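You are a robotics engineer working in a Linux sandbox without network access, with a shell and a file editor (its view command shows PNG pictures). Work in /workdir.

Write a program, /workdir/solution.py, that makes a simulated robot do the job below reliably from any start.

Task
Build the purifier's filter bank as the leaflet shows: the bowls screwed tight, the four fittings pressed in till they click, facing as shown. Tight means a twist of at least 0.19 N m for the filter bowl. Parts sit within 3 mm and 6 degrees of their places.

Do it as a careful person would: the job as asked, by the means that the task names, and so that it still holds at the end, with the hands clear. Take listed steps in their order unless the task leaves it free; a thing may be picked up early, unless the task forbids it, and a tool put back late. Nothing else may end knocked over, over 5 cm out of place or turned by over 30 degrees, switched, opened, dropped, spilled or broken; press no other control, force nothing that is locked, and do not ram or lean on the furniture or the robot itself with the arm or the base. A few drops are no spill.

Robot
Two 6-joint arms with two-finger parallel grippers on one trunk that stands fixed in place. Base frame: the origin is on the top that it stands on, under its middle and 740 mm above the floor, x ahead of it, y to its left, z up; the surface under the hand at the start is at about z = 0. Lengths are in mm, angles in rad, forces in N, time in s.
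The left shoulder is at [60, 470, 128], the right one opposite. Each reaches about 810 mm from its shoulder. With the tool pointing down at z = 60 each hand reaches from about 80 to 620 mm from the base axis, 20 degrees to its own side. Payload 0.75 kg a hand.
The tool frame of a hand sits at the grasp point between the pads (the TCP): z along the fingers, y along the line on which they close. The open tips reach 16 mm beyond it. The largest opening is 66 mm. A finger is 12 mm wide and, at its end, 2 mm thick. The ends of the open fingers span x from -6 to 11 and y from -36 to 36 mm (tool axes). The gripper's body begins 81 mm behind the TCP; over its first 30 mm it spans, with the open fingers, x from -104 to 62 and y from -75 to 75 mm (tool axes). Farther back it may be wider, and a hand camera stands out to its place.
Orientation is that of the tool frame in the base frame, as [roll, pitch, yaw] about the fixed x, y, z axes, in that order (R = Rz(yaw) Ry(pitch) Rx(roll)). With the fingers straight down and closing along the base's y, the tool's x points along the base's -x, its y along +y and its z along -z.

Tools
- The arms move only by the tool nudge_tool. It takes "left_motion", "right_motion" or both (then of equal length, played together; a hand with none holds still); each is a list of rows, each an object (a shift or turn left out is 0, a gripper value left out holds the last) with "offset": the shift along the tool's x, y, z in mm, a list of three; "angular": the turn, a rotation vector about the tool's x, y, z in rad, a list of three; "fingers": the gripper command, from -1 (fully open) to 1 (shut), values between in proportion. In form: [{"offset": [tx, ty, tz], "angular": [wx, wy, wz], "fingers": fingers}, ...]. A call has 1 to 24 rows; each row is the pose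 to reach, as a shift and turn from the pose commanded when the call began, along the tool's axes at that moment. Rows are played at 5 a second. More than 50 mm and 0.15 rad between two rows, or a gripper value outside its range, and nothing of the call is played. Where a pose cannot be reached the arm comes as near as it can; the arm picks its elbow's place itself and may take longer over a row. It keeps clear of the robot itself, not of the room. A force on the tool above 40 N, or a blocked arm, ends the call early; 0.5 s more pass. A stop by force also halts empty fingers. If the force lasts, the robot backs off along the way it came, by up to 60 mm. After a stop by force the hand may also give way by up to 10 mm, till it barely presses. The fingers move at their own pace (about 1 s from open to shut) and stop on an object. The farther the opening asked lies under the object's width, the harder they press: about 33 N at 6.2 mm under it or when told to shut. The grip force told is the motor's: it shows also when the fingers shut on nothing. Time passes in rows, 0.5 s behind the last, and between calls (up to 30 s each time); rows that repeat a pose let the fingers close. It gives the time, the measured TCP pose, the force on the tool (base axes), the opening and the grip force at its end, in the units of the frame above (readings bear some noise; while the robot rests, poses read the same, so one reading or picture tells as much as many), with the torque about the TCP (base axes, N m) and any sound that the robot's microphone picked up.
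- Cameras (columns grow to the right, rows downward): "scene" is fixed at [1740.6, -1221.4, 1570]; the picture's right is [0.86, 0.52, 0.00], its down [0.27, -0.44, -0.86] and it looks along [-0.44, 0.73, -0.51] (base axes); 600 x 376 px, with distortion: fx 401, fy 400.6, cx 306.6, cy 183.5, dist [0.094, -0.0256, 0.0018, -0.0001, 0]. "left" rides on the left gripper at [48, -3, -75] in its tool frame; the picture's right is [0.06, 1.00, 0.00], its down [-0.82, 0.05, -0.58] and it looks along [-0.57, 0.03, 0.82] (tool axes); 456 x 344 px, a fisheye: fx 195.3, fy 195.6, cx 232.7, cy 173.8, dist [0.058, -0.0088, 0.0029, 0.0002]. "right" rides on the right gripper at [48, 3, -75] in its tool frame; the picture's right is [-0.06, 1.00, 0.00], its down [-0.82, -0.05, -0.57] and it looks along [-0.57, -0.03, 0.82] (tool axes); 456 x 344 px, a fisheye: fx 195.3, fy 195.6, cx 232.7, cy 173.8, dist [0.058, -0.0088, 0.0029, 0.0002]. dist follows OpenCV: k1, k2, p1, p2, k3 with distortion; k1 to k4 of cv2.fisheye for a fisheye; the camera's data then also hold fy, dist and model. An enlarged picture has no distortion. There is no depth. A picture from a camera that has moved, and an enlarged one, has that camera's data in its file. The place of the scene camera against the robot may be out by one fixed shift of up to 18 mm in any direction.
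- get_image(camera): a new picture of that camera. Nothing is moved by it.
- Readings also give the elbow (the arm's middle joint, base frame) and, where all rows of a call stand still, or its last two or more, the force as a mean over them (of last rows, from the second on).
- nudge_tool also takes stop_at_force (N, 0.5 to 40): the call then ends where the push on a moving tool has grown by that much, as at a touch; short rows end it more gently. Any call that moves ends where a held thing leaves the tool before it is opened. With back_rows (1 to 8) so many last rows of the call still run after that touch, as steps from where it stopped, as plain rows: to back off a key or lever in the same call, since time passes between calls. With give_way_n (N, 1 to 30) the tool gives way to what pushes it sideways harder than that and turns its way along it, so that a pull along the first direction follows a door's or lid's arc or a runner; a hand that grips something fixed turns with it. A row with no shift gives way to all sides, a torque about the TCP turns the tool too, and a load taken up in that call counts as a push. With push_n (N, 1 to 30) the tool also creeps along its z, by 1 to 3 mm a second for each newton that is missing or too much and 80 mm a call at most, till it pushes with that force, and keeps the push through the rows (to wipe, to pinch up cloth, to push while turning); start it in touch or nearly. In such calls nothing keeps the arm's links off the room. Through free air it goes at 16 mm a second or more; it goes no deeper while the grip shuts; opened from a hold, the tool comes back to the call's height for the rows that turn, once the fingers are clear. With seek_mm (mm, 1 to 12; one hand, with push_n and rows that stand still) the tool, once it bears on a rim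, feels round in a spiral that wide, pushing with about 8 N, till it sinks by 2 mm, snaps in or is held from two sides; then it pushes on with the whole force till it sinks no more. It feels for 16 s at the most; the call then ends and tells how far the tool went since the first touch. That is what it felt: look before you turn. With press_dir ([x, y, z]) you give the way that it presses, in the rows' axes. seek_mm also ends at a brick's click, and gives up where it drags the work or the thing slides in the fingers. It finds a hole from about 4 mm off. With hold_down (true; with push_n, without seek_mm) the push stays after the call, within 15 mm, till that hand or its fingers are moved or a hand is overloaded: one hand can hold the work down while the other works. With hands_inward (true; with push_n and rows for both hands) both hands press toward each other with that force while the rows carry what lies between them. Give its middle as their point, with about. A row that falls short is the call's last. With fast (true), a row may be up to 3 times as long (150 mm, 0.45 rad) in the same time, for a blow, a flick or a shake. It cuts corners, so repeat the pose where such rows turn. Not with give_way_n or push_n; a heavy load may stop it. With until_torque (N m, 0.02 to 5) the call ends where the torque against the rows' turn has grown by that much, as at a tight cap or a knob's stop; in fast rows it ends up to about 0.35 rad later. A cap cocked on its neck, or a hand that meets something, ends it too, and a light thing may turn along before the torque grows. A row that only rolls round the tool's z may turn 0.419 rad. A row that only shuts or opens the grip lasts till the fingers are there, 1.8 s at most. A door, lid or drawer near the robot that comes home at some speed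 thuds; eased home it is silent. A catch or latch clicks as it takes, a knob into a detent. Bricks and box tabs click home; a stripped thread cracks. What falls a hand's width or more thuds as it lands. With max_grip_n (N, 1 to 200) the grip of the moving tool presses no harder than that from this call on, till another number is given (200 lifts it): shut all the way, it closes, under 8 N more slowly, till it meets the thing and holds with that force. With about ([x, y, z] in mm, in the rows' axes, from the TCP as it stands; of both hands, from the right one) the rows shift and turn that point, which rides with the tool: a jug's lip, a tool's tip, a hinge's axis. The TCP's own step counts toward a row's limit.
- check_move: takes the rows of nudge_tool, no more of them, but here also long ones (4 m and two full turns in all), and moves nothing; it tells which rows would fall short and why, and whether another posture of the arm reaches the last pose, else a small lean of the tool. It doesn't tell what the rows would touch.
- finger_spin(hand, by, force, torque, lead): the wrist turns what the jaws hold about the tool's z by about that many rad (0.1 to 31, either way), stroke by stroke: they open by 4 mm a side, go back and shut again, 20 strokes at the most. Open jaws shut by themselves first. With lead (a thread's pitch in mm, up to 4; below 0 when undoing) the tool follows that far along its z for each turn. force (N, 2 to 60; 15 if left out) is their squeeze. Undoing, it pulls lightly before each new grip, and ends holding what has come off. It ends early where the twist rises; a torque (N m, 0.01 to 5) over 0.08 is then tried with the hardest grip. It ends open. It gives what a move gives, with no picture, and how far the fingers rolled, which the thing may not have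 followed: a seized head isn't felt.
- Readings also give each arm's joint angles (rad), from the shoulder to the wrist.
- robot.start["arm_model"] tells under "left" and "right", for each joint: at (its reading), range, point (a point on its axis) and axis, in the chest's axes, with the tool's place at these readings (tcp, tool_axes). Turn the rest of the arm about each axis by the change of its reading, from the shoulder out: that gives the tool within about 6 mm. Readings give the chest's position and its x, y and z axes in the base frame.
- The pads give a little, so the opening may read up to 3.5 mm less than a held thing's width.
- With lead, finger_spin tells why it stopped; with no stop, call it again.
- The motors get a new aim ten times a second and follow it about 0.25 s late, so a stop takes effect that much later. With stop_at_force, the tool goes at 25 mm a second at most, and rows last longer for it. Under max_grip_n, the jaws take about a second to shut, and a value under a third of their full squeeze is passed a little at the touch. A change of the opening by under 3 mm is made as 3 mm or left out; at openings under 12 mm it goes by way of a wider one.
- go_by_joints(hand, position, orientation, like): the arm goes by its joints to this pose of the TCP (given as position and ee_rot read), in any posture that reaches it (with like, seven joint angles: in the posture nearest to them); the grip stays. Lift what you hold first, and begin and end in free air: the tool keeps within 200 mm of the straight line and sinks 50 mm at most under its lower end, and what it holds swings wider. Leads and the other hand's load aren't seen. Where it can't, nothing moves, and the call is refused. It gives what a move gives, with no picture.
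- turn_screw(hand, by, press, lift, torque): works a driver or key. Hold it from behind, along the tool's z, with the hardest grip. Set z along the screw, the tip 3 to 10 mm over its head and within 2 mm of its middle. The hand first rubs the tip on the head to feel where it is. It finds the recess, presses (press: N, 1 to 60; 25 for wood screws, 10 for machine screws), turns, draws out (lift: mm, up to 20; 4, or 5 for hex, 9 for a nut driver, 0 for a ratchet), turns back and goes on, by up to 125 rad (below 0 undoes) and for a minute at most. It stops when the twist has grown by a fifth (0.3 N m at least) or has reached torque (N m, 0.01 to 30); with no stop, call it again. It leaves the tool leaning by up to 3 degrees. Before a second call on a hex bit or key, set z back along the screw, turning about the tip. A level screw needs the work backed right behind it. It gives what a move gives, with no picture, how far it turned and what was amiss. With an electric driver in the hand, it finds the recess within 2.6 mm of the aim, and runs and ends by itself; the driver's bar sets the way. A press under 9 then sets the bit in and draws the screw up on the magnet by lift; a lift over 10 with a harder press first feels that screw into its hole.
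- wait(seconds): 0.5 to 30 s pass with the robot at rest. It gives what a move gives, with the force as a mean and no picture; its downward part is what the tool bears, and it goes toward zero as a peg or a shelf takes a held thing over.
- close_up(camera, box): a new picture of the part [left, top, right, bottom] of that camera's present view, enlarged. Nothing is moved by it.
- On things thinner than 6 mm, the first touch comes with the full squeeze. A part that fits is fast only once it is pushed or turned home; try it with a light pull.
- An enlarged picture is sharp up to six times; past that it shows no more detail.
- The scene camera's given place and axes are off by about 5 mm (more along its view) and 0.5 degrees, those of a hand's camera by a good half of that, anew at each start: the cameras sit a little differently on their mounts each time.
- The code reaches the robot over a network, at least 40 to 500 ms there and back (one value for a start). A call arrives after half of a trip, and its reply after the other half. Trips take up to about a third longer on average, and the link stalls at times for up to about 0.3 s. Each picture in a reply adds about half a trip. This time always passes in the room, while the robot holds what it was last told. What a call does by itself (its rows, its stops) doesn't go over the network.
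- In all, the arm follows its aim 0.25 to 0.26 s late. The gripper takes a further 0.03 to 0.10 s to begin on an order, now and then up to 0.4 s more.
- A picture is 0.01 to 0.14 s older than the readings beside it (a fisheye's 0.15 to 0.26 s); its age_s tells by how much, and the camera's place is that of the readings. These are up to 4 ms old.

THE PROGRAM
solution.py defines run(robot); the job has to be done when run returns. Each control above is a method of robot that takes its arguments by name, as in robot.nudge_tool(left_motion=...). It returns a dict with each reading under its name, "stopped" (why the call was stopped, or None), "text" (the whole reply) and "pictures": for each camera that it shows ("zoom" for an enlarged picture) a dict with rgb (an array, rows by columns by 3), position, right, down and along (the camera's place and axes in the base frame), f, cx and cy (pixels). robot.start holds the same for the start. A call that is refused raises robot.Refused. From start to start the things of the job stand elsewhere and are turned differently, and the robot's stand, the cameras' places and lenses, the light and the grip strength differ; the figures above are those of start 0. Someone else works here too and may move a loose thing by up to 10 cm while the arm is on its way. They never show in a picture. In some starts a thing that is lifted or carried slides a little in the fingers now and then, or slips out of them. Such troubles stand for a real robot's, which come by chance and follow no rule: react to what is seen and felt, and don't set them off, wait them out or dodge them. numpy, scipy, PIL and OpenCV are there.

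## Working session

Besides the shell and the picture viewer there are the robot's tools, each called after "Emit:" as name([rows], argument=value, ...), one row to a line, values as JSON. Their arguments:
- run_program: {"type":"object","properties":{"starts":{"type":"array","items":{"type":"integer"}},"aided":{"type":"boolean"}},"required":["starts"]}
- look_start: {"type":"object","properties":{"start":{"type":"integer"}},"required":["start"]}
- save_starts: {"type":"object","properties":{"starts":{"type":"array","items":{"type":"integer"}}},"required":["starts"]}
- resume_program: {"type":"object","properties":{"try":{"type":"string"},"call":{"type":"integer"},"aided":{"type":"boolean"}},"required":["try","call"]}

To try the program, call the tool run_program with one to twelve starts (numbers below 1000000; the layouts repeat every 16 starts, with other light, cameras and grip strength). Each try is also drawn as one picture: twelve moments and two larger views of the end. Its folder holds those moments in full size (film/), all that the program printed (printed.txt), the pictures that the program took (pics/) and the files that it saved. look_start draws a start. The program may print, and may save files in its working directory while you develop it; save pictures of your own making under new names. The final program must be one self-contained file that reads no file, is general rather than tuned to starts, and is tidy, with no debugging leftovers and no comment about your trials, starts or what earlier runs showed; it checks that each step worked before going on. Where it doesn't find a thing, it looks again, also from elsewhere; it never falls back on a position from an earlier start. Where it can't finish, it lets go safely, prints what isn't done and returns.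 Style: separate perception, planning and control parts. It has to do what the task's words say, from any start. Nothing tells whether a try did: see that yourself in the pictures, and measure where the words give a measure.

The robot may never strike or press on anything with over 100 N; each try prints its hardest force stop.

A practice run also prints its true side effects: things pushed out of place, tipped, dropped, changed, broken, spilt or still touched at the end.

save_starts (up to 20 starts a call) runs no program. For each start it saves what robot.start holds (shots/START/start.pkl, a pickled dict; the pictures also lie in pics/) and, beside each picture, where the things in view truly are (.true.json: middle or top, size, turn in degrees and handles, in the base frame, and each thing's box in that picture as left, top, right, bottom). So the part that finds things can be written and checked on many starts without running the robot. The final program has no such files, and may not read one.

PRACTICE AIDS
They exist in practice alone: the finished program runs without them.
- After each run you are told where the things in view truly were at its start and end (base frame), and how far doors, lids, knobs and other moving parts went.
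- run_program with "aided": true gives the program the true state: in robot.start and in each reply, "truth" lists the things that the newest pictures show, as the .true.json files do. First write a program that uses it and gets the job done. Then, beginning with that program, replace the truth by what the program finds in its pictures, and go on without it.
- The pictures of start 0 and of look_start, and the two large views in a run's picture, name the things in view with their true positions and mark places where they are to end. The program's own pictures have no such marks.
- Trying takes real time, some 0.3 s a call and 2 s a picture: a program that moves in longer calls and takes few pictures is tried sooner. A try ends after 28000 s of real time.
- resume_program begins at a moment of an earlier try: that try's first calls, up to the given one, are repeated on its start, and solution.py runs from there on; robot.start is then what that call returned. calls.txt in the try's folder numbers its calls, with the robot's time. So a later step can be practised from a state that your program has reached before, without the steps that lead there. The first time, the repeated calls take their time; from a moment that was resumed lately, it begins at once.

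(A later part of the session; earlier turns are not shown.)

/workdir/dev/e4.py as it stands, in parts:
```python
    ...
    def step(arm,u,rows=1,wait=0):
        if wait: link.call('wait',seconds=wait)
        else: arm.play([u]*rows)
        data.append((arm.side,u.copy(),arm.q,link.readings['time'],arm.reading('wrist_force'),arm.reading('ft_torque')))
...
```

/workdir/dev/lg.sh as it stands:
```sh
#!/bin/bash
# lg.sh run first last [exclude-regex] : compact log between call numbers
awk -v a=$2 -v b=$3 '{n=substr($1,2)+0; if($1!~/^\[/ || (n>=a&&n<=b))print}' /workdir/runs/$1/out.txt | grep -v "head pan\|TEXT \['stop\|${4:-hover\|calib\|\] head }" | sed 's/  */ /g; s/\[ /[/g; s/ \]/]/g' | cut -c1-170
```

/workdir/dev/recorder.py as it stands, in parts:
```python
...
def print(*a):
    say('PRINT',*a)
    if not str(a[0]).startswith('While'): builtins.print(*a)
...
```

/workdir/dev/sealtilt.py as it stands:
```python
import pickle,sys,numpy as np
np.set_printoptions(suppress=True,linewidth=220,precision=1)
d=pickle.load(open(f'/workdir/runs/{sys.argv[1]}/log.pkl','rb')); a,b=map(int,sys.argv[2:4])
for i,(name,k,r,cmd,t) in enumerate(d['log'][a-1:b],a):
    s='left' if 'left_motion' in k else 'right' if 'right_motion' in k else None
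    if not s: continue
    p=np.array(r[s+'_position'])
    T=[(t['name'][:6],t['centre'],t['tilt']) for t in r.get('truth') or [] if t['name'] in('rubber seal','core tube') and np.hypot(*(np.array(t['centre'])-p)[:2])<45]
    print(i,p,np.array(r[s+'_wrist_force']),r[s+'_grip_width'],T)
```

```bash
cd /workdir && cat > dev/seals.py <<'E'
import sys,re,glob
run=sys.argv[1]
num=lambda s:[float(x) for x in re.findall(r'-?\d+\.?\d*',s)]
for d in sorted(glob.glob(f'/workdir/runs/{run}_start*'),key=lambda d:int(d.split('start')[-1])):
    if len(sys.argv)>2 and d.split('start')[-1] not in sys.argv[2:]: continue
    on=False; line=''; step=''; seen={}
    for l in open(d+'/out.txt'):
        c=l.split()[0][1:]; t=l.split('] ',1)[-1]
        if 'STEP' in t: step=t
        if 'seal' not in step: continue
        if t.startswith('PUSH'): line=f"{d.split('start')[-1]} y{step.split()[-2][:-2]} c{c} {t.split()[2][0]} {t.split('hd/lean')[1].strip()}"; on=True; ps=[]
        elif on and 'gripped' in t: n=num(t); line+=f' g{n[0]} ({n[1]:.0f},{n[2]:.0f},{n[3]:.0f}) s{n[4]:.0f}'
        elif on and t.startswith('  push'): n=num(t); ps.append(f'{n[0]:.0f}:{n[3]:.0f}/{n[9]:.0f}')
        elif on and t.startswith('seated'):
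            n=num(t); seen[step]=seen.get(step,0)+1; on=False
            if seen[step]<=2 or ' g' not in line: print(line,' '.join(ps[:9]),'..',ps[-1:],'=>',n[1:6])
E
python3 dev/seals.py 025 | cut -c1-190
```

```text
17 y-82 c240 r [49, 10] g27.8 (-1,-0,0) s0 6:108/10 5:94/10 5:80/10 6:64/9 6:50/8 6:34/8 5:31/18 8:31/24 11:31/24 .. ['26:32/4'] => [-0.1, 1.5, 32.2, 0.7, 0.3]
17 y-82 c271 r [49, 10] g30.7 (0,-0,-0) s0 6:32/23 9:32/25 12:32/31 15:32/28 18:32/36 21:32/3 24:32/40 26:32/4 .. ['26:32/4'] => [0.5, 1.3, 32.2, 0.6, 0.4]
34 y-82 c236 r [50, 10] g27.2 (-0,-0,-1) s0 6:116/16 9:111/17 11:103/18 14:92/17 13:79/19 13:64/17 13:49/18 14:34/17 14:31/30 .. ['26:31/1'] => [0.5, 1.1, 31.7, 1.1, 0.9]
34 y-82 c264 r [50, 10] g30.1 (0,0,0) s0 6:31/16 9:30/18 12:30/28 15:30/34 18:30/37 21:30/35 24:30/-1 26:30/2 .. ['26:30/2'] => [0.7, 1.1, 30.1, 0.8, 0.7]
34 y-82 c287 r [50, 10] 0:30/11 4:29/19 10:27/18 12:25/20 13:25/20 19:24/30 .. ['19:24/30'] => [0.2, 0.3, 25.1, -0.1, -0.7]
34 y0 c336 l [-59, 10] g26.9 (-0,-0,-0) s0 6:109/11 6:94/13 6:82/14 7:62/12 5:50/14 6:33/12 6:32/21 8:32/26 11:32/27 .. ['26:32/5'] => [-0.1, -1.2, 33.3, 0.1, -0.8]
34 y0 c365 l [-59, 10] g30.1 (-0,0,-1) s0 6:32/20 9:32/22 12:32/23 15:32/26 18:32/32 21:32/5 24:32/4 26:32/4 .. ['26:32/4'] => [0.5, -1.1, 32.5, -0.1, -0.4]
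34 y0 c520 l [-59, 16] 0:32/9 4:29/15 7:26/17 8:26/19 14:26/27 .. ['14:26/27'] => [1.2, -0.8, 25.0, -0.1, 0.2]
35 y-82 c288 r [49, 10] g27.4 (-1,-0,-0) s0 6:110/11 6:95/12 6:82/11 8:67/11 8:51/10 7:36/11 7:31/19 10:31/26 13:31/28 .. ['26:31/1'] => [-0.7, -0.4, 32.1, 1.0, 0.5]
35 y-82 c319 r [49, 10] g30.4 (-1,-0,-1) s0 6:32/22 9:31/26 12:31/30 15:31/31 18:32/1 22:31/39 25:32/5 26:32/8 .. ['26:32/8'] => []
37 y-82 c293 r [50, 10] g26.8 (-0,0,-1) s0 6:116/19 9:108/18 12:100/17 12:85/15 12:72/17 14:61/26 16:44/18 15:32/28 16:32/37 .. ['26:32/5'] => [-0.4, 0.1, 35.8, 7.1, 9.9]
37 y-82 c322 r [50, 10] g30.6 (-0,0,1) s12 6:34/17 9:34/24 13:29/22 .. ['13:29/22'] => [0.3, 0.6, 29.0, -0.7, 0.5]
37 y-82 c344 r [50, 10] 0:29/7 6:28/15 12:25/16 13:25/26 19:25/28 .. ['19:25/28'] => [-0.5, 0.6, 25.1, -0.3, -0.3]
37 y0 c395 r [60, 10] g27.0 (-0,2,0) s0 6:118/18 9:111/14 10:100/17 11:85/15 11:67/13 10:58/26 13:58/30 16:57/32 20:57/34 .. ['26:31/5'] => [0.2, 0.7, 33.8, 1.6, 6.7]
37 y0 c426 r [60, 10] g30.0 (-0,-1,-1) s7 6:32/18 8:31/22 11:31/19 14:31/31 17:31/32 20:31/37 23:31/40 26:31/6 .. ['26:31/6'] => [0.8, 1.5, 32.4, -1.5, 0.2]
38 y-82 c272 r [50, 10] g27.1 (2,-0,0) s0 6:117/21 9:105/10 7:88/10 6:74/12 7:60/12 7:47/14 8:32/16 8:32/25 11:32/29 .. ['26:32/4'] => [-0.6, 0.1, 31.9, 0.3, -0.0]
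38 y-82 c301 r [50, 10] g30.6 (0,-0,0) s0 6:32/23 9:32/24 12:32/30 15:32/34 18:32/39 22:32/2 25:32/4 26:32/3 .. ['26:32/3'] => [-0.2, -0.1, 32.0, 0.3, -0.1]
39 y-82 c275 r [51, 10] g26.4 (-1,0,-1) s0 6:113/15 8:104/17 12:97/18 12:83/18 12:67/17 12:52/17 12:38/17 12:31/29 15:31/28 .. ['26:32/3'] => [0.7, 0.8, 33.6, 0.4, 0.3]
39 y-82 c303 r [51, 10] g30.0 (1,-0,-0) s0 6:32/22 9:32/26 12:32/28 15:32/31 18:32/38 21:32/35 24:32/6 26:31/38 .. ['26:31/38'] => [0.3, 0.7, 32.1, 0.2, -0.3]
41 y-82 c265 r [50, 10] g26.5 (2,-0,3) s0 6:113/11 6:97/12 6:81/10 5:66/11 5:54/12 7:39/12 7:32/19 10:32/23 12:32/24 .. ['26:32/1'] => [-0.9, -0.6, 28.3, -0.2, -0.5]
41 y-82 c297 r [50, 10] 0:28/8 3:27/10 9:25/18 10:25/19 16:25/31 .. ['16:25/31'] => [-0.8, -1.0, 25.0, -0.2, -0.4]
41 y0 c345 l [-60, 10] g30.5 (-1,-0,-0) s0 6:114/16 9:106/18 12:98/17 12:83/17 12:70/17 13:52/16 11:42/21 14:31/25 16:31/27 .. ['26:31/33'] => [0.6, -0.6, 31.9, 0.4, -0.3]
41 y0 c374 l [-60, 10] g30.6 (1,0,1) s0 6:32/16 9:32/19 12:31/26 15:31/26 18:32/34 21:32/38 24:32/3 26:32/1 .. ['26:32/1'] => [0.3, -1.0, 31.0, 0.2, -0.3]
41 y0 c426 l [-60, 16] 0:31/12 4:31/20 10:29/20 13:27/20 15:27/21 21:25/32 22:25/35 28:26/6 .. ['28:26/6'] => [0.2, -0.5, 25.4, -0.2, 0.2]
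41 y82 c475 l [-50, 10] g26.9 (0,2,0) s0 6:116/18 10:108/13 9:92/13 8:78/13 9:63/13 9:48/13 9:32/14 9:32/24 12:32/22 .. ['26:32/4'] => [0.5, -0.3, 31.8, 1.0, -0.3]
41 y82 c507 l [-50, 10] g30.0 (0,0,0) s0 6:31/20 9:31/25 12:31/29 15:31/35 18:31/33 21:31/38 24:32/2 26:32/1 .. ['26:32/1'] => [0.6, -0.3, 30.8, 1.1, -0.1]
41 y82 c530 l [-50, 10] 0:31/15 5:28/14 8:25/17 9:25/20 15:25/26 .. ['15:25/26'] => [0.6, 0.1, 24.9, -0.2, 0.2]
43 y-82 c234 r [50, 10] g27.9 (2,-1,1) s0 6:115/15 8:104/15 11:90/17 11:76/18 12:64/17 13:53/20 15:40/20 16:30/32 18:30/28 .. ['26:30/4'] => [-0.7, -0.6, 29.7, 1.1, -0.8]
43 y-82 c265 r [50, 10] 0:29/8 3:27/14 5:26/15 11:26/15 .. ['11:26/15'] => [-0.8, -0.6, 27.1, 1.7, 2.3]
43 y-82 c283 r [50, 10] 0:26/12 2:26/14 8:24/15 8:23/21 14:23/28 .. ['14:23/28'] => [-0.4, 0.0, 24.9, -0.2, -0.5]
43 y0 c329 l [-60, 10] g26.7 (-0,1,-1) s0 6:116/15 9:103/14 10:86/14 9:72/14 9:55/14 9:40/14 9:32/24 11:32/27 14:32/33 .. ['26:32/1'] => [0.2, -0.8, 32.8, -0.0, 0.5]
43 y0 c356 l [-60, 10] g30.2 (-0,-0,-0) s0 6:32/18 9:32/24 12:32/24 15:32/29 18:32/30 21:32/36 24:32/-0 26:32/-0 .. ['26:32/-0'] => [0.6, -1.1, 32.0, -0.2, 0.7]
43 y0 c430 l [-60, 16] 0:31/15 4:31/14 10:30/19 16:28/29 18:25/35 19:25/31 25:25/5 .. ['25:25/5'] => [-0.7, 0.5, 24.7, -0.4, 0.4]
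43 y82 c498 l [-50, 10] g27.4 (-0,0,-0) s0 6:116/15 10:108/14 9:94/13 10:77/14 9:67/18 12:49/14 10:43/27 15:42/24 19:39/29 .. ['25:32/3'] => [-0.8, 1.0, 34.6, 5.1, -10.2]
43 y82 c525 l [-50, 10] g30.8 (-0,-0,1) s11 6:32/13 8:29/18 .. ['8:29/18'] => [0.1, 0.4, 29.0, -1.4, -0.8]
43 y82 c545 l [-50, 10] 0:28/11 3:26/15 5:25/17 11:25/22 .. ['11:25/22'] => [-0.2, -0.0, 25.2, -0.3, 0.3]
45 y-82 c238 r [50, 16] g31.7 (-1,0,-1) s0 6:114/16 9:111/27 14:111/29 18:110/30 21:109/31 25:95/29 22:86/33 24:51/19 22:30/38 .. ['26:30/1'] => []
45 y-82 c272 r [50, 16] g30.2 (0,0,-0) s0 6:46/16 9:42/17 11:28/21 .. ['11:28/21'] => [0.4, 0.7, 29.5, 0.6, -2.4]
45 y-82 c288 r [49, 16] 0:29/9 3:28/14 6:28/15 12:26/19 13:26/19 19:25/31 .. ['19:25/31'] => [0.3, -0.0, 24.9, -0.2, -0.5]
45 y0 c335 l [-61, 10] g31.3 (-1,-0,-0) s0 6:114/16 8:108/19 12:97/18 11:84/18 12:71/17 12:54/16 11:42/19 13:31/32 15:31/25 .. ['26:31/-0'] => [-0.9, -0.8, 32.6, 7.4, 4.0]
45 y0 c363 l [-60, 10] g31.3 (1,0,0) s0 6:32/17 9:32/20 12:32/28 15:32/32 18:32/36 21:32/-1 24:32/40 26:32/-0 .. ['26:32/-0'] => [-1.0, -0.7, 31.0, 6.9, 4.4]
45 y0 c436 l [-61, 16] 0:31/8 4:29/18 7:28/17 9:27/19 15:26/20 16:25/20 22:25/38 .. ['22:25/38'] => [-0.4, 0.1, 25.2, -0.1, 0.4]
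45 y82 c483 l [-50, 10] g27.0 (-0,-0,-1) s0 6:114/16 9:100/16 10:86/15 10:71/16 10:56/16 10:41/16 10:31/28 13:31/32 16:31/36 .. ['25:31/3'] => [0.6, -0.9, 32.7, 0.1, 0.1]
45 y82 c509 l [-50, 10] g30.6 (0,0,-1) s0 6:32/21 9:32/24 12:32/25 15:32/30 18:32/39 21:32/4 24:32/3 26:32/2 .. ['26:32/2'] => [0.2, -0.9, 32.7, -0.0, 0.3]
47 y-82 c260 r [50, 10] g28.1 (-0,-1,0) s0 6:113/12 7:96/11 6:82/12 7:68/13 7:52/11 6:41/16 8:31/24 11:31/23 14:31/31 .. ['26:31/5'] => [0.0, 0.4, 30.5, 1.7, 0.6]
47 y-82 c288 r [50, 10] 0:29/12 3:27/10 5:26/11 7:24/15 8:24/16 14:24/25 .. ['14:24/25'] => [-0.9, -0.5, 24.8, -0.3, -0.3]
47 y0 c339 l [-60, 10] g27.1 (0,-1,-1) s0 6:110/11 6:96/10 6:80/10 6:68/13 7:57/13 9:40/12 8:33/24 11:33/27 14:33/29 .. ['26:33/0'] => [0.1, 0.8, 33.9, -0.3, 0.3]
47 y0 c370 l [-60, 10] g30.1 (0,-1,-0) s0 6:32/18 9:32/23 12:32/23 15:32/29 18:33/30 21:33/-0 24:33/0 26:33/-0 .. ['26:33/-0'] => [0.6, 0.6, 32.7, -0.2, 0.2]
```

```bash
cd /workdir && bash dev/lg.sh 025_start35 228 256 'hover\|calib\|\] head ' | cut -c1-150; python3 dev/sealtilt.py 025_start35 238 252 | cut -c1-200; echo; bash dev/lg.sh 025_start47 205 226 'hover\|calib\|\] head ' | cut -c1-150;  python3 dev/sealtilt.py 025_start47 208 222 | cut -c1-200
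```

```text
[228 353s] fit core tube 75 0 97 0.81 [0.1 0.1 0.1 -0.1 -0.1 -0.] match 0.57
[228 353s] load core tube 75 [-0. 0.1 -0.1 -0. -0.1 0.]
[231 355s] fit core tube 77 0 97 0.81 [-0.1 0.1 0.1 0. 0.1 -0.] match 0.59
[231 355s] load core tube 77 [0.1 -0. -0.1 0. 0. -0.]
[235 359s] TRY core tube 0 1.2 [0.2 -0. -5.5] F [1.3, -1.5, 3.4]
[236 361s] push 0.0 [0.3 0. 29.] lag 2.5 aside [0. 0.] F [1.3, -0.7, 1.8] 16.6 
[237 362s] push 1.3 [-0.5 0. 26.5] lag 3.5 aside [-0.1 -0.] F [-2.7, 3.2, 8.2] 16.6 
[238 364s] push 3.0 [0.3 0. 26.4] lag 3.4 aside [0.1 -0.] F [-1.6, 2.1, 13.0] 16.6 
[239 365s] push 9.0 [0.8 -0.1 26.3] lag 3.3 aside [-0. -0.] F [-2.0, 2.2, 19.3] 16.6 
[244 369s] fit core tube 80 0 133 0.8 [-0.5 0. 0.6 -0.1 0.3 0.] match 0.66
[244 369s] seated core tube 80 (([-0.5, 0. , 25.6]), ([0.3, 0.1]), 'yaw', -50.0)
[244 369s] === STEP rubber seal -82.0 True
[244 369s] MOVE 3.1 left [490. 184. 4.] -> (-17.0, -82.0) hd/lean [-80, 40]
[246 376s] fit rubber seal 81 0 173 0.89 [-0.1 0.3 -1.4 -0.2 -0.1 -0.] match 0.69
[246 376s] loose rubber seal 81 [-0.1 0.3 -1.4 -0.2 -0.1 -0.]
[248 378s] fit rubber seal 82 0 186 0.11 [6.9 -6.3 2.5 -0.1 -0. -0.] match 0.0
[248 378s] loose rubber seal 82 None
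[249 378s] fit rubber seal 83 0 186 0.11 [7.2 -6.3 2.5 -0.1 -0.1 0.] match 0.0
[249 378s] loose rubber seal 83 None
[251 382s] fit rubber seal 84 0 138 0.0 [0. 0. 0. 0. 0. 0.] match 0.0
[251 382s] loose rubber seal 84 None
[253 385s] fit rubber seal 85 0 137 0.0 [0. 0. 0. 0. 0. 0.] match 0.0
[253 385s] loose rubber seal 85 None
[255 388s] fit rubber seal 86 0 137 0.0 [0. 0. 0. 0. 0. 0.] match 0.0
[255 388s] loose rubber seal 86 None
[255 388s] PRINT While fitting the rubber seal: the rubber seal is not where it should be.
238 [403.4  44.9 111.8] [-1.6  2.1 13. ] 16.6 [('core t', [404.0, 48.0, 73.0], 0)]
239 [403.6  44.6 111.7] [-2.   2.2 19.3] 16.6 [('core t', [404.0, 48.0, 73.0], 1)]
240 [403.9  44.7 111.8] [-3.1  4.5 -2.2] 16.6 [('core t', [404.0, 48.0, 73.0], 1)]
241 [404.   44.6 112.1] [-2.4  4.1 -1.5] 26.6 [('core t', [404.0, 49.0, 73.0], 0)]
242 [395.2  56.8 163. ] [-0.6  1.1 -3.2] 26.6 [('core t', [404.0, 49.0, 73.0], 0)]
245 [497.7 228.9  67.9] [ 0.9 -0.5  2.2] 22.6 [('rubber', [495.0, 190.0, 9.0], 0), ('rubber', [495.0, 270.0, 9.0], 0)]
247 [497.1 211.1  42.2] [-3.2  1.4  1.1] 22.6 [('rubber', [466.0, 241.0, 9.0], 0)]
250 [478.3 196.9 120.9] [-1.2  1.1 -2.9] 66.0 []
252 [479.  185.7 123.1] [-5.6  4.6 -1.3] 66.0 []

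[206 303s] TRY core tube 0 1.2 [0.8 -0.2 -8.2] F [-0.6, -1.1, 2.2]
[207 304s] push 0.0 [1.3 0. 25.9] lag 2.1 aside [0. 0.] F [-1.7, 1.1, 14.8] 16.6 
[208 306s] push 1.2 [2.1 -0. 25.9] lag 2.9 aside [-0.7 -0.] F [-2.2, 0.8, 15.1] 16.6 
[209 307s] push 7.2 [1.4 0.1 25.9] lag 2.9 aside [-1.7 -0.] F [0.2, 0.7, 20.1] 16.6 
[214 312s] fit core tube 76 0 130 0.83 [-0.4 -0.2 0.5 -0.2 0.1 0.] match 0.66
[214 312s] seated core tube 76 (([-0.4, -0.2, 25.5]), ([0.1, 0.2]), 'yaw', -50.0)
[214 312s] === STEP rubber seal -82.0 True
[214 312s] MOVE 1.2 left [527. 263. 4.] -> (-17.0, -82.0) hd/lean [10, 33]
[216 319s] fit rubber seal 77 0 188 0.96 [-3.7 1.7 -0.5 0. -0.2 -0.] match 0.7
[216 319s] loose rubber seal 77 [-3.7 1.7 -0.5 0. -0.2 -0.]
[218 321s] fit rubber seal 78 0 205 0.0 [0. 0. 0. 0. 0. 0.] match 0.0
[218 321s] loose rubber seal 78 None
[219 321s] fit rubber seal 79 0 205 0.0 [0. 0. 0. 0. 0. 0.] match 0.0
[219 321s] loose rubber seal 79 None
[221 324s] fit rubber seal 80 0 145 0.0 [0. 0. 0. 0. 0. 0.] match 0.0
[221 324s] loose rubber seal 80 None
[223 327s] fit rubber seal 81 0 138 0.0 [0. 0. 0. 0. 0. 0.] match 0.0
[223 327s] loose rubber seal 81 None
[225 330s] fit rubber seal 82 0 138 0.0 [0. 0. 0. 0. 0. 0.] match 0.0
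[225 330s] loose rubber seal 82 None
[225 330s] PRINT While fitting the rubber seal: the rubber seal is not where it should be.
208 [386.6 110.5 107.8] [-2.2  0.8 15.1] 16.6 [('core t', [383.0, 106.0, 73.0], 1)]
209 [385.9 111.4 107.8] [ 0.2  0.7 20.1] 16.6 [('core t', [382.0, 106.0, 73.0], 0)]
210 [385.7 111.1 107.6] [ 2.4 -2.   6.3] 16.6 [('core t', [382.0, 106.0, 73.0], 0)]
211 [386.3 110.9 107.7] [ 1.2 -2.   1.3] 26.5 [('core t', [383.0, 106.0, 73.0], 0)]
212 [374.7 123.4 158. ] [-0.3 -0.5 -2.5] 26.5 [('core t', [383.0, 106.0, 73.0], 0)]
215 [493.8 256.7  65.6] [-0.2  0.8  0.7] 22.5 [('rubber', [516.0, 266.0, 9.0], 0)]
217 [504.  262.   48.1] [-2.6  2.   1.8] 22.5 []
220 [499.9 278.8 114.9] [-4.3  2.3 -2.3] 65.8 []
222 [500.5 267.4 121. ] [-4.9  2.9 -1.9] 65.8 []
```

```bash
cd /workdir && python3 dev/sealtilt.py 025_start35 333 345 | cut -c1-200; python3 dev/sealtilt.py 025_start39 338 350 | cut -c1-200; echo; bash dev/lg.sh 025_start43 446 480 'calib\|\] head \|  fit' | cut -c1-170; python3 dev/sealtilt.py 025_start43 455 465 | cut -c1-200
```

```text
333 [ 400.5 -107.5   47.3] [-3.1 -3.7 26.4] 30.4 [('core t', [404.0, -115.0, 73.0], 0), ('rubber', [404.0, -116.0, 37.0], 2)]
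334 [ 400.6 -107.4   47.2] [-3.3 -4.2 30.4] 30.4 [('core t', [404.0, -115.0, 73.0], 0), ('rubber', [404.0, -115.0, 37.0], 1)]
335 [ 401.  -107.1   47. ] [-0.7 -1.  31.1] 30.4 [('core t', [404.0, -115.0, 73.0], 0), ('rubber', [405.0, -115.0, 37.0], 1)]
336 [ 401.  -107.4   48. ] [-2.4 -1.9  1.2] 30.4 [('core t', [404.0, -115.0, 73.0], 0), ('rubber', [405.0, -115.0, 37.0], 1)]
337 [ 400.4 -107.1   47. ] [-3.7 -4.9 38.6] 30.4 [('core t', [404.0, -115.0, 73.0], 0), ('rubber', [404.0, -115.0, 37.0], 1)]
338 [ 400.3 -107.1   47.7] [0.5 1.6 5.2] 30.4 [('core t', [404.0, -115.0, 73.0], 0), ('rubber', [404.0, -115.0, 37.0], 1)]
339 [ 399.9 -107.5   47.6] [2.6 3.3 8.1] 30.4 [('core t', [403.0, -115.0, 73.0], 0), ('rubber', [404.0, -115.0, 37.0], 1)]
340 [ 407.  -100.1   82.3] [-0.6 -0.3 -2.8] 30.4 [('core t', [409.0, -109.0, 106.0], 4), ('rubber', [412.0, -107.0, 70.0], 3)]
341 [407.2 -99.8  84. ] [ 0.2  1.  -1.5] 34.4 [('rubber', [420.0, -95.0, 51.0], 103)]
342 [ 401.7 -109.1  185.2] [-0.8 -0.6 -3.3] 34.4 [('rubber', [420.0, -95.0, 51.0], 103)]
345 [ 387.7 -121.9  244.3] [-4.1 -4.6 -2.9] 66.0 [('rubber', [420.0, -95.0, 51.0], 103)]
338 [391.2 -62.1  49.7] [-1.6 -2.3 22.1] 30.0 [('core t', [396.0, -74.0, 73.0], 0), ('rubber', [396.0, -73.0, 37.0], 0)]
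339 [391.2 -62.   49.6] [-2.1 -1.6 30.8] 30.0 [('core t', [396.0, -74.0, 73.0], 0), ('rubber', [396.0, -73.0, 37.0], 0)]
340 [391.1 -61.9  49.5] [-2.5 -1.5 35.5] 30.0 [('core t', [396.0, -74.0, 73.0], 0), ('rubber', [396.0, -73.0, 37.0], 0)]
341 [391.2 -61.9  49.4] [-1.3  0.9 38.3] 30.0 [('core t', [396.0, -74.0, 73.0], 0), ('rubber', [396.0, -73.0, 37.0], 0)]
342 [391.1 -61.8  49.4] [-0.3  2.5 38.1] 30.0 [('core t', [396.0, -74.0, 73.0], 0), ('rubber', [396.0, -73.0, 37.0], 0)]
343 [390.7 -62.8  50. ] [-1.1 -1.1  4.9] 30.0 [('core t', [395.0, -74.0, 73.0], 0), ('rubber', [396.0, -73.0, 37.0], 1)]
344 [390.9 -62.8  50. ] [-0.7 -0.4  7.7] 30.0 [('core t', [395.0, -74.0, 73.0], 0), ('rubber', [396.0, -73.0, 37.0], 1)]
345 [396.4 -56.5  87. ] [ 0.2 -1.  -2.5] 30.0 [('core t', [399.0, -69.0, 109.0], 4), ('rubber', [402.0, -66.0, 73.0], 4)]
346 [397.3 -55.2  90. ] [ 2.3  2.4 -1.8] 34.1 [('rubber', [411.0, -53.0, 51.0], 102)]
347 [389.5 -64.6 192.7] [ 0.2 -0.3 -2.4] 34.1 [('rubber', [411.0, -53.0, 51.0], 102)]
350 [380.7 -79.  250.3] [-3.7 -5.5 -3.4] 66.0 [('rubber', [411.0, -53.0, 51.0], 102)]

[450 652s] seated rubber seal 119 (([-0.7, 0.5, 24.7]), ([-0.4, 0.4]), 'yaw', -60.0)
[450 652s] === STEP rubber seal 82.0 True
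[450 652s] MOVE 0.5 left [460. 409. 4.] -> (-17.0, 82.0) hd/lean [-10, 15]
[454 662s] loose rubber seal 120 [-0.7 0.3 0.7 -0.1 -0.2 -0.]
[456 664s] loose rubber seal 121 [0.5 0.2 0.1 -0.1 -0.3 0.]
[460 670s] at grasp [0.4 -0.3 0.7]
[461 671s] gripped 6.6 32.9 [1.7 -0.4 1.1]
[462 673s] STOPPED nudge_tool stopped in row 5 (left hand): the held thing left the tool; the commanded pose is now the measured one
[462 673s] PRINT While fitting the rubber seal: stopped in row 5 (left hand): the held thing left the tool; the commanded pose is now the measured one.
[469 682s] found rubber seal 1 [((0.74), ([457., 412., 4.]), (1.0))]
[469 682s] MOVE 0.5 left [457. 412. 4.] -> (-17.0, 82.0) hd/lean [-10, 15]
[471 687s] loose rubber seal 124 [-0.2 0.6 0.7 0. -0.2 -0.]
[473 689s] loose rubber seal 125 [0.1 0.3 -0.2 -0.1 -0.3 0.]
[475 692s] at grasp [-0. -0.3 -0.3]
[476 694s] gripped 7.5 32.5 [-0.3 -1.2 -0.8]
[478 695s] load rubber seal 126 [-1. -0.2 0.2 0.2 -1. -0.1]
[480 699s] load rubber seal 127 [0. -0. 0. 0.1 0.1 -0.]
455 [448.7 425.7  55.6] [0.1 0.4 2.6] 23.1 [('rubber', [455.0, 415.0, 9.0], 0)]
457 [450.5 425.6  54.5] [-4.3 -1.   0.1] 23.1 [('rubber', [455.0, 415.0, 9.0], 0)]
458 [450.  426.8  53.6] [1.3 0.2 2.3] 23.1 [('rubber', [455.0, 415.0, 9.0], 0)]
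459 [456.8 426.5  27.2] [0.1 1.  0.8] 23.1 [('rubber', [455.0, 415.0, 9.0], 0)]
460 [458.6 425.5  25.1] [-3.   0.   1.3] 23.1 [('rubber', [455.0, 415.0, 9.0], 0)]
461 [459.9 425.4  25.4] [-2.3  0.8  2.7] 6.6 [('rubber', [459.0, 414.0, 9.0], 0)]
462 [460.1 425.2  57.7] [-0.2 -0.5  0.2] 0.0 [('rubber', [453.0, 418.0, 9.0], 0)]
463 [460.2 425.1  57.7] [-0.2  0.2 -1.4] 12.0 [('rubber', [453.0, 418.0, 9.0], 0)]
464 [443.9 426.5 108.8] [ 0.4  0.1 -3.3] 12.0 [('rubber', [453.0, 418.0, 9.0], 0)]
465 [410.  447.  261.4] [ 1.2 -0.1 -2.4] 65.7 []
```

```bash
cd /workdir && bash dev/lg.sh 025_start46 78 112 'calib\|\] head ' | cut -c1-150; cat dev/ct.py dev/showv.py; bash dev/lg.sh 025_start32 0 30 'xxx' | cut -c1-150
```

```text
[79 149s] fit blue inlet elbow 30 0 119 0.82 [0.1 -0.7 -1.3 0. 0.2 -1.6] match 0.31
[79 149s] seated blue inlet elbow 30 (([0.1, -0.8, 27.3]), ([0.2, -0.]), 'yaw', -75.6)
[79 149s] === STEP pressure gauge -41.0 False
[79 149s] MOVE 1.7 left [528. 312. 6.] -> (46.1, -41.0) hd/lean [-92, 45]
[81 154s] fit pressure gauge 31 0 161 0.48 [-1.2 2.7 2.3 0.1 1. -2.8] match 0.3
[81 154s] loose pressure gauge 31 [-1.2 2.7 2.3 0.1 1. -2.8]
[83 156s] fit pressure gauge 32 0 130 0.43 [1.5 0.5 0.4 0. 0.6 2.7] match 0.26
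[83 156s] loose pressure gauge 32 [1.5 0.5 0.4 0. 0.6 2.7]
[85 158s] at grasp [0.5 0.2 0.9]
[86 160s] gripped 16.8 30.5 [1. -0.2 0.4]
[87 161s] STOPPED nudge_tool stopped in row 5 (left hand): the held thing left the tool; the commanded pose is now the measured one
[87 161s] PRINT While fitting the pressure gauge: stopped in row 5 (left hand): the held thing left the tool; the commanded pose is now the measured o
[92 168s] found pressure gauge 1 [((0.58), ([529., 311., 6.]), (1.0))]
[92 168s] MOVE 4.0 left [529. 311. 6.] -> (46.1, -41.0) hd/lean [90, 35]
[94 175s] fit pressure gauge 35 0 167 0.47 [2.3 -1.2 -0.2 -0. -0.5 -2.1] match 0.22
[94 175s] loose pressure gauge 35 [2.3 -1.2 -0.2 -0. -0.5 -2.1]
[96 176s] fit pressure gauge 36 0 175 0.38 [0.6 0.3 -0.1 -0.1 -0.8 -1.6] match 0.2
[96 176s] loose pressure gauge 36 None
[97 176s] fit pressure gauge 37 0 175 0.39 [0.6 0.1 -0.1 -0. -0.7 -1.5] match 0.21
[97 176s] loose pressure gauge 37 None
[99 181s] fit pressure gauge 38 0 126 0.49 [-0.8 0.2 -0.5 0. 0.1 0.9] match 0.45
[99 181s] loose pressure gauge 38 [-0.8 0.2 -0.5 0. 0.1 0.9]
[99 181s] PRINT While fitting the pressure gauge: the pressure gauge was hard to see.
[99 181s] MOVE 3.8 left [530. 310. 5.] -> (46.1, -41.0) hd/lean [89, 35]
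[101 186s] fit pressure gauge 39 0 169 0.34 [1.3 0.9 0.1 -0.1 -0.7 -3.2] match 0.22
[101 186s] loose pressure gauge 39 None
[102 186s] fit pressure gauge 40 0 171 0.4 [1.1 -0.7 0.9 -0.1 -1.2 -5.] match 0.22
[102 186s] loose pressure gauge 40 None
[104 191s] fit pressure gauge 41 0 126 0.49 [0. -0.1 -0.4 0. 0.1 -0.1] match 0.45
[104 191s] loose pressure gauge 41 [0. -0.1 -0.4 0. 0.1 -0.1]
[104 191s] PRINT While fitting the pressure gauge: the pressure gauge was hard to see.
[104 191s] MOVE 3.8 left [530. 309. 5.] -> (46.1, -41.0) hd/lean [89, 35]
[106 196s] fit pressure gauge 42 0 170 0.42 [1.2 0.1 1.2 -0. -0.7 -1.8] match 0.2
[106 196s] loose pressure gauge 42 [1.2 0.1 1.2 -0. -0.7 -1.8]
[108 198s] fit pressure gauge 43 0 175 0.38 [0.5 -0.3 -0.5 -0.1 -0.8 -1.5] match 0.21
[108 198s] loose pressure gauge 43 None
[109 198s] fit pressure gauge 44 0 175 0.37 [0.5 -0.2 -0.4 -0.1 -0.7 -1.5] match 0.2
[109 198s] loose pressure gauge 44 None
[111 203s] fit pressure gauge 45 0 127 0.51 [-1.1 0.1 -1. 0. 0.1 1.9] match 0.44
[111 203s] loose pressure gauge 45 [-1.1 0.1 -1. 0. 0.1 1.9]
[111 203s] PRINT While fitting the pressure gauge: the pressure gauge was hard to see.
[111 203s] MOVE 3.9 left [530. 310. 5.] -> (46.1, -41.0) hd/lean [89, 35]
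"""ct.py run name a b: calls with the truth of the nearest thing of a name"""
import pickle,sys,numpy as np
np.set_printoptions(suppress=True,linewidth=220,precision=1)
d=pickle.load(open(f'/workdir/runs/{sys.argv[1]}/log.pkl','rb')); a,b=map(int,sys.argv[3:5])
for i,(name,k,r,cmd,t) in enumerate(d['log'][a-1:b],a):
    s='left' if 'left_motion' in k else 'right' if 'right_motion' in k else None
    if not s: continue
    p=np.array(r[s+'_position']); T=[t for t in r.get('truth') or [] if sys.argv[2] in t['name']]
    t=min(T,key=lambda t:np.linalg.norm(np.array(t['centre'])-p)) if T else None
    print(i,len(k[s+'_motion']),p,'F',np.array(r[s+'_wrist_force']),r[s+'_grip_width'],t and (np.array(t['centre']).astype(int).tolist(),t['tilt'],round(t['centre'][2]-p[2])),r.get('heard',''))
"""showv.py run cols scale i j k... : mosaic of logged views with their last fits -> view/a.png (o = with overlay)"""
from sf import *
SH={k.name:k.shape for k in (HEAD,LEAFLET,*LEAST_MATCH)}; SH.update(HOLDER=HOLDER,PEG=PEG)
def bodies_of(f): return Body(SH[f['name']],Pose(*f['pose']),f['spread']),[Body(SH[n],Pose(p,R)) for n,p,R in f['others']]
if __name__=='__main__':
    cols=int(sys.argv[2]); sc=float(sys.argv[3]); ims=[]; d=loadrun(sys.argv[1])
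    for a in sys.argv[4:]:
        if 'start' in a: d=loadrun(a); continue
        o=a.endswith('o'); a=a.strip('o')
        for k in (range(int(a.split(':')[0]),min(int(a.split(':')[1] or 9999),len(d['views']))) if ':' in a else [int(a)]):
            v=d['views'][k]; i=v['rgb'].copy(); fs=[f for f in d.get('fits',[]) if f['view']==k]
            if o and fs: b,others=bodies_of(fs[-1]); i=overlay(mkview(v),[b],1,8,others=others)
            if sc!=1: i=cv2.resize(i,None,fx=sc,fy=sc,interpolation=cv2.INTER_AREA if sc<1 else cv2.INTER_CUBIC)
            cv2.putText(i,f"{k} {v['side'][0]} c{v['call']}",(3,14),0,0.5,(255,0,255),1); ims.append(i)
    save('a.png',mosaic(ims,cols))
[12 20s] calib left 299 0.62 [420.9 -26.6 0.] -1.1
[22 36s] PRINT Giving up: the left hand does not find the filter head.
[22 36s] === STEP tidy
[23 41s] PRINT Not done: core tube (socket 1), core tube (socket 2), core tube (socket 3), rubber seal (socket 1), rubber seal (socket 2), rubber seal
[23 41s] real time 63 cpu 4 pictures 10
```

```bash
cd /workdir/dev && python3 showv.py 025_start32 4 0.6 0:8 025_start46 31o 36o 38o 39o
```

```text
(no output)
```

View /workdir/view/a.png

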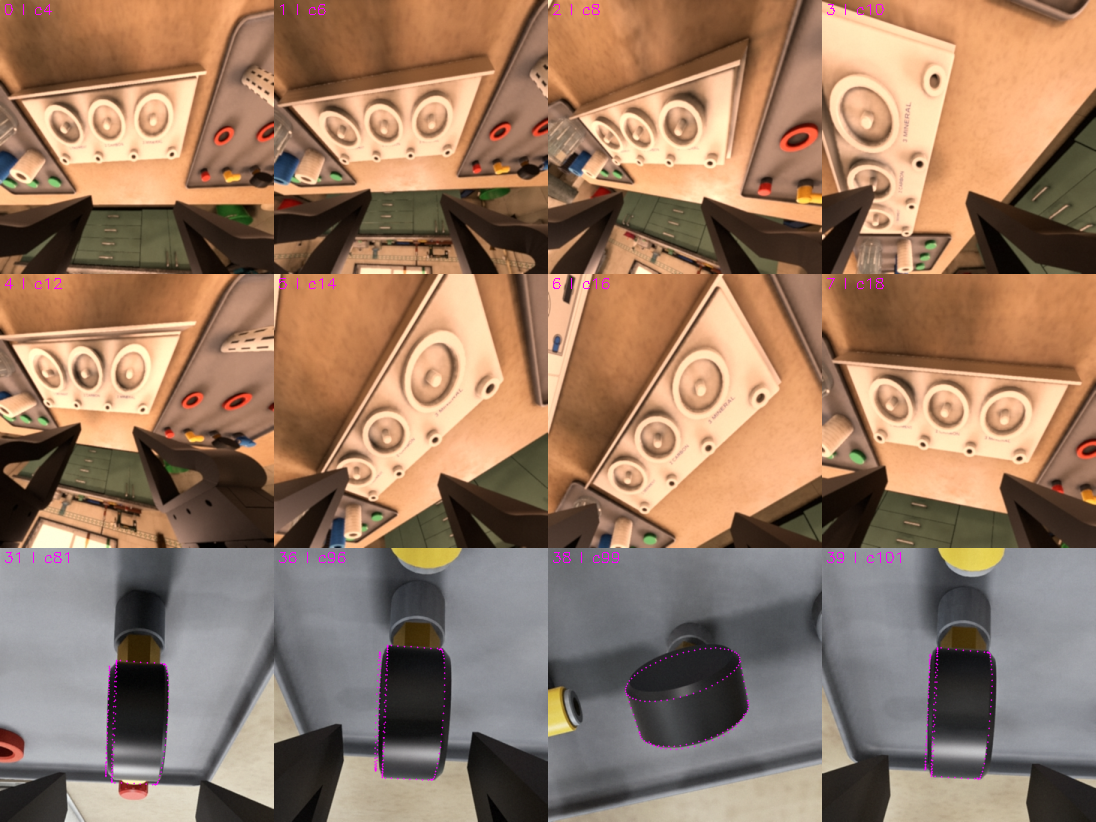

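```bash
cd /workdir && cat src/35_search.py && sed -n 1,200p src/20_shapes.py | grep -n "def \|class \|spots\|grain\|skin"
```

```text
# --------------------------------------------------------------------------------------
# Searching pictures for things that rest on the table or a tray
# --------------------------------------------------------------------------------------


@dataclass
class Rest:
    """A way in which a thing rests, with the yaws and the step in mm by which it is searched."""

    pose: Pose
    yaws: np.ndarray = field(default_factory=lambda: np.zeros(1))
    step: float = 3.0

    @property
    def yaw_step(self):
        return np.ptp(self.yaws[:2])


def ramp(value, low, high):
    return np.clip((value - low) / (high - low), 0, 1)


def colour_map(rgb, colour):
    """How well each pixel fits a colour, from 0 to 1."""
    r, g, b = np.moveaxis(np.log(cv2.GaussianBlur(rgb, (0, 0), 0.8) + 10), -1, 0)
    brightest, darkest = np.maximum(np.maximum(r, g), b), np.minimum(np.minimum(r, g), b)
    if colour == "red":
        return ramp(r - np.maximum(g, b), 0.3, 0.5)
    if colour == "green":
        return ramp(g - np.maximum(r, b), 0.03, 0.12)
    if colour == "blue":
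        return ramp(b - r, 0.22, 0.4) * ramp(b - g, 0.0, 0.1)
    if colour == "yellow":
        return ramp(g - b, 0.33, 0.5) * ramp(np.abs(r - g - 0.15), 0.3, 0.18)
    plain = ramp(brightest - darkest, 0.4, 0.25)
    level = brightest - np.percentile(brightest, 75)
    if colour == "black":
        return plain * ramp(level, -0.45, -0.8)
    if colour == "white":
        return plain * ramp(darkest - np.percentile(brightest, 75), -0.45, -0.15)
    if colour == "clear":
        return ramp(r - b, 0.22, 0.08) * ramp(b - r, 0.4, 0.25) * ramp(level, -1.1, -0.7)
    return plain * (0.5 + 0.5 * ramp(level, -1.0, -0.5))


class Clues:
    """A view's edges and colours, without what known things account for."""

    def __init__(self, view, known=()):
        self.view, self.free, self.maps = view, view.clear.copy(), {}
        smooth = cv2.GaussianBlur(view.rgb, (0, 0), 1.0)
        dx, dy = (cv2.Sobel(smooth, cv2.CV_32F, *order) for order in ((1, 0), (0, 1)))
        thin = cv2.Canny(dx.astype(np.int16), dy.astype(np.int16), 14, 26, L2gradient=True) > 0
        doubled = np.dstack([(dx * dx - dy * dy).sum(2), 2 * (dx * dy).sum(2)])
        strength = np.linalg.norm(doubled, axis=2)
        self.edges = (doubled * (thin / (strength + 1500))[..., None]).astype(np.float32)
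        for body in known:
            self.explain(body)

    def explain(self, body):
        for corners in body.shape.hulls(1.5):
            self.view.cover(body.pose.at(corners), self.free)
        self.maps = {}

    def map(self, key):
        """A colour's map, or for a number the edges' directions spread by so many pixels. The
        last channel tells where the map counts."""
        if key not in self.maps:
            if isinstance(key, str):
                values = colour_map(self.view.rgb, key)[..., None]
            else:
                values = cv2.GaussianBlur(self.edges, (0, 0), key) * key * 2.5
                values /= np.maximum(np.linalg.norm(values, axis=2, keepdims=True), 1)
            self.maps[key] = np.dstack([values * self.free[..., None], self.free]).astype(np.float32)
        return self.maps[key]

    def sample(self, key, pixels):
        grid = np.clip(pixels, -1e4, 1e4).astype(np.float32)
        return cv2.remap(self.map(key), grid, None, cv2.INTER_LINEAR, borderMode=cv2.BORDER_CONSTANT)

    def support(self, pixels, normals, spread):
        """For each row of pixels: the shares that lie on edges with these normals, and that count."""
        found = self.sample(float(np.clip(np.round(2 * spread) / 2, 1.5, 16)), pixels)
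        x, y = normals.T
        return np.array([found[..., 0] * (x * x - y * y) + found[..., 1] * 2 * x * y, found[..., 2]]).mean(2)

    def support_at(self, points, tangents, shifts, blur):
        spread = blur * self.view.f / np.linalg.norm(points.mean(0) - self.view.pose.p)
        normals = edge_normals(self.view, points, tangents)
        return self.support(self.view.pixels(points + shifts[:, None]), normals, spread)


def match(clues, kind, pose, shifts, blur):
    """How well a kind of thing, at a pose moved by each of some shifts, fits all views."""
    shape = kind.shape
    paint = pose.at(shape.paint) + shifts[:, None]
    samples = [clue.sample(kind.colour, clue.view.pixels(paint)).mean(1) for clue in clues]
    coloured, seen = np.sum(samples, axis=0).T
    score = ramp(coloured / (seen + 0.05), 0.2, 0.75)
    if score.max() < 0.2:
        return 0 * score
    clues = [clue for clue, sample in zip(clues, samples) if sample[:, 1].max() > 0]
    if shape.grain:
        met, seen = sum(clue.support_at(pose.at(shape.grain), pose.axis, shifts, 4.0) for clue in clues)
        score *= ramp(met / (seen + 0.2), 0.0, 0.35)
    total = 0
    for clue in clues:
        eye = pose.local(clue.view.pose.p)
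        points, tangents = shape.edges(eye, shape.spacing)
        keep = ~shape.hides(points, eye, -0.25)
        total = total + clue.support_at(pose.at(points[keep]), tangents[keep] @ pose.R.T, shifts, blur)
    return score * total[0] / (total[1] + 0.4)


def level_grid(half, step):
    line = np.arange(-half, half + 1e-6, step)
    return np.stack(np.meshgrid(line, line, [0.0]), axis=-1).reshape(-1, 3)


def polish(clues, kind, pose, step, yaw_step):
    """The best match near a pose, and the pose that gives it."""
    for scale in (1.0, 0.4):
        shifts, tried = level_grid(2 * step * scale, step * scale / 2), []
        for yaw in np.array([-0.6, -0.3, 0, 0.3, 0.6]) * yaw_step * scale if yaw_step else [0]:
            turned = pose.turned_about(pose.at(kind.middle), Z * yaw)
            scores = match(clues, kind, turned, shifts, max(1.2, step * scale * 0.6))
            tried.append((scores.max(), turned.shifted(shifts[scores.argmax()])))
        score, pose = max(tried, key=lambda pair: pair[0])
    return score, pose


def search(clues, kind, rests, area, count=1, least=0.2):
    """Up to so many things of a kind, in some rests within an area, as pairs of score and pose."""
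    candidates = []
    for rest in rests:
        half = 7 * rest.step
        shifts = level_grid(half, rest.step)
        xs, ys = (np.arange(low + half, high + half, 2 * half + rest.step) for low, high in np.transpose(area))
        for yaw in rest.yaws:
            for middle in ((x, y, 0) for x in xs for y in ys):
                pose = upright(middle, yaw) @ rest.pose
                scores = match(clues, kind, pose, shifts, 0.6 * rest.step)
                candidates.append((scores.max(), pose.shifted(shifts[scores.argmax()]), rest))
    candidates = sorted((c for c in candidates if c[0] > 0.4 * least), key=lambda c: -c[0])[:8 + 4 * count]
    found = []
    while len(found) < count and candidates:
        polished = [(*polish(clues, kind, pose, rest.step, rest.yaw_step), rest) for _, pose, rest in candidates]
        polished.sort(key=lambda c: -c[0])
        score, pose, _ = polished[0]
        if score < least:
            break
        found.append((score, pose))
        for clue in clues:
            clue.explain(Body(kind.shape, pose))
        candidates = [c for c in polished if c[0] > 0.7 * least
                      and np.linalg.norm(c[1].at(kind.middle) - pose.at(kind.middle)) > 1.8 * kind.radius]
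    return found


def locate(view, body, others=()):
    """Tries a body all over its spread, and leaves it where its edges fit the picture best."""
    prior = body.pose
    points, tangents = visible_edges(view, body, others)
    if len(points) < 8:
        return Fit()
    pixels, normals = view.pixels(points), edge_normals(view, points, tangents)
    moves = np.array([(view.pixels(points + 0.01 * (twist[:3] + np.cross(twist[3:], points - prior.p))) - pixels)
                      / 0.01 for twist in body.spread.T])
    _, sizes, ways = np.linalg.svd((moves * normals).sum(2).T / np.sqrt(len(points)), full_matrices=False)
    sizes, ways = sizes[:3], ways[:3]
    step = 1.5
    while np.prod(2 * np.floor(3 * sizes / step) + 1) > 9000:
        step *= 1.15
    lines = [np.arange(-count, count + 1) * step / size for size, count in zip(sizes, np.floor(3 * sizes / step))]
    weights = np.stack(np.meshgrid(*lines), axis=-1).reshape(-1, len(sizes)) @ ways
    weights = weights[np.linalg.norm(weights, axis=1) < 3.3]
    met, seen = Clues(view).support(pixels + np.tensordot(weights, moves, 1), normals, 1.2 * step)
    scores = met / (seen + 0.2) - 0.006 * (weights ** 2).sum(1)
    starts = [np.zeros(len(moves))]
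    for _ in range(4):
        starts.append(weights[scores.argmax()])
        scores[np.linalg.norm((weights - starts[-1]) @ ways.T * sizes, axis=1) < 3 * step] = -9
    results = []
    for start in starts:
        body.pose = prior.twisted(body.spread @ start)
        fit = fit_body(view, body, others, (int(3 * step + 4), 6, 4, 3, 3), prior)
        results.append((fit.share * min(1, fit.count / len(points)) - 0.004 * fit.surprise, fit, body.pose))
    _, fit, body.pose = max(results, key=lambda result: result[0])
    return fit
6:def across(axis):
12:def circle(middle, axis, radius, count):
18:class Shape:
27:    spots: list = field(default_factory=list)    # points that show its colour, if no solids do
28:    grain: list = field(default_factory=list)    # points among ribs that run along z
31:    def rim(self, z, radius, xy=(0, 0)):
35:    def wall(self, low, high, radius, xy=(0, 0)):
39:    def solid(self, low, high, radius, xy=(0, 0)):
43:    def drum(self, a, b, radius):
52:    def block(self, x, y, z):
56:    def pillar(self, low, high, radius, xy=(0, 0)):
60:    def line(self, a, b):
64:    def hulls(self, grown):
71:    def paint(self):
73:        return np.vstack(self.spots or [circle(a + (b - a) * share, unit(b - a), 0.8 * radius, 6) for a, b, radius
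77:    def faces(self):
84:    def skin(self):
90:    def edges(self, eye, spacing):
94:        def add_line(a, b):
118:    def contains(self, point, margin):
121:    def hides(self, points, eye, margin):
138:class Body:
146:def spread_about(frame, origin, *sigmas):
153:def uncertain(shape, pose, *sigmas, frame=None):
```

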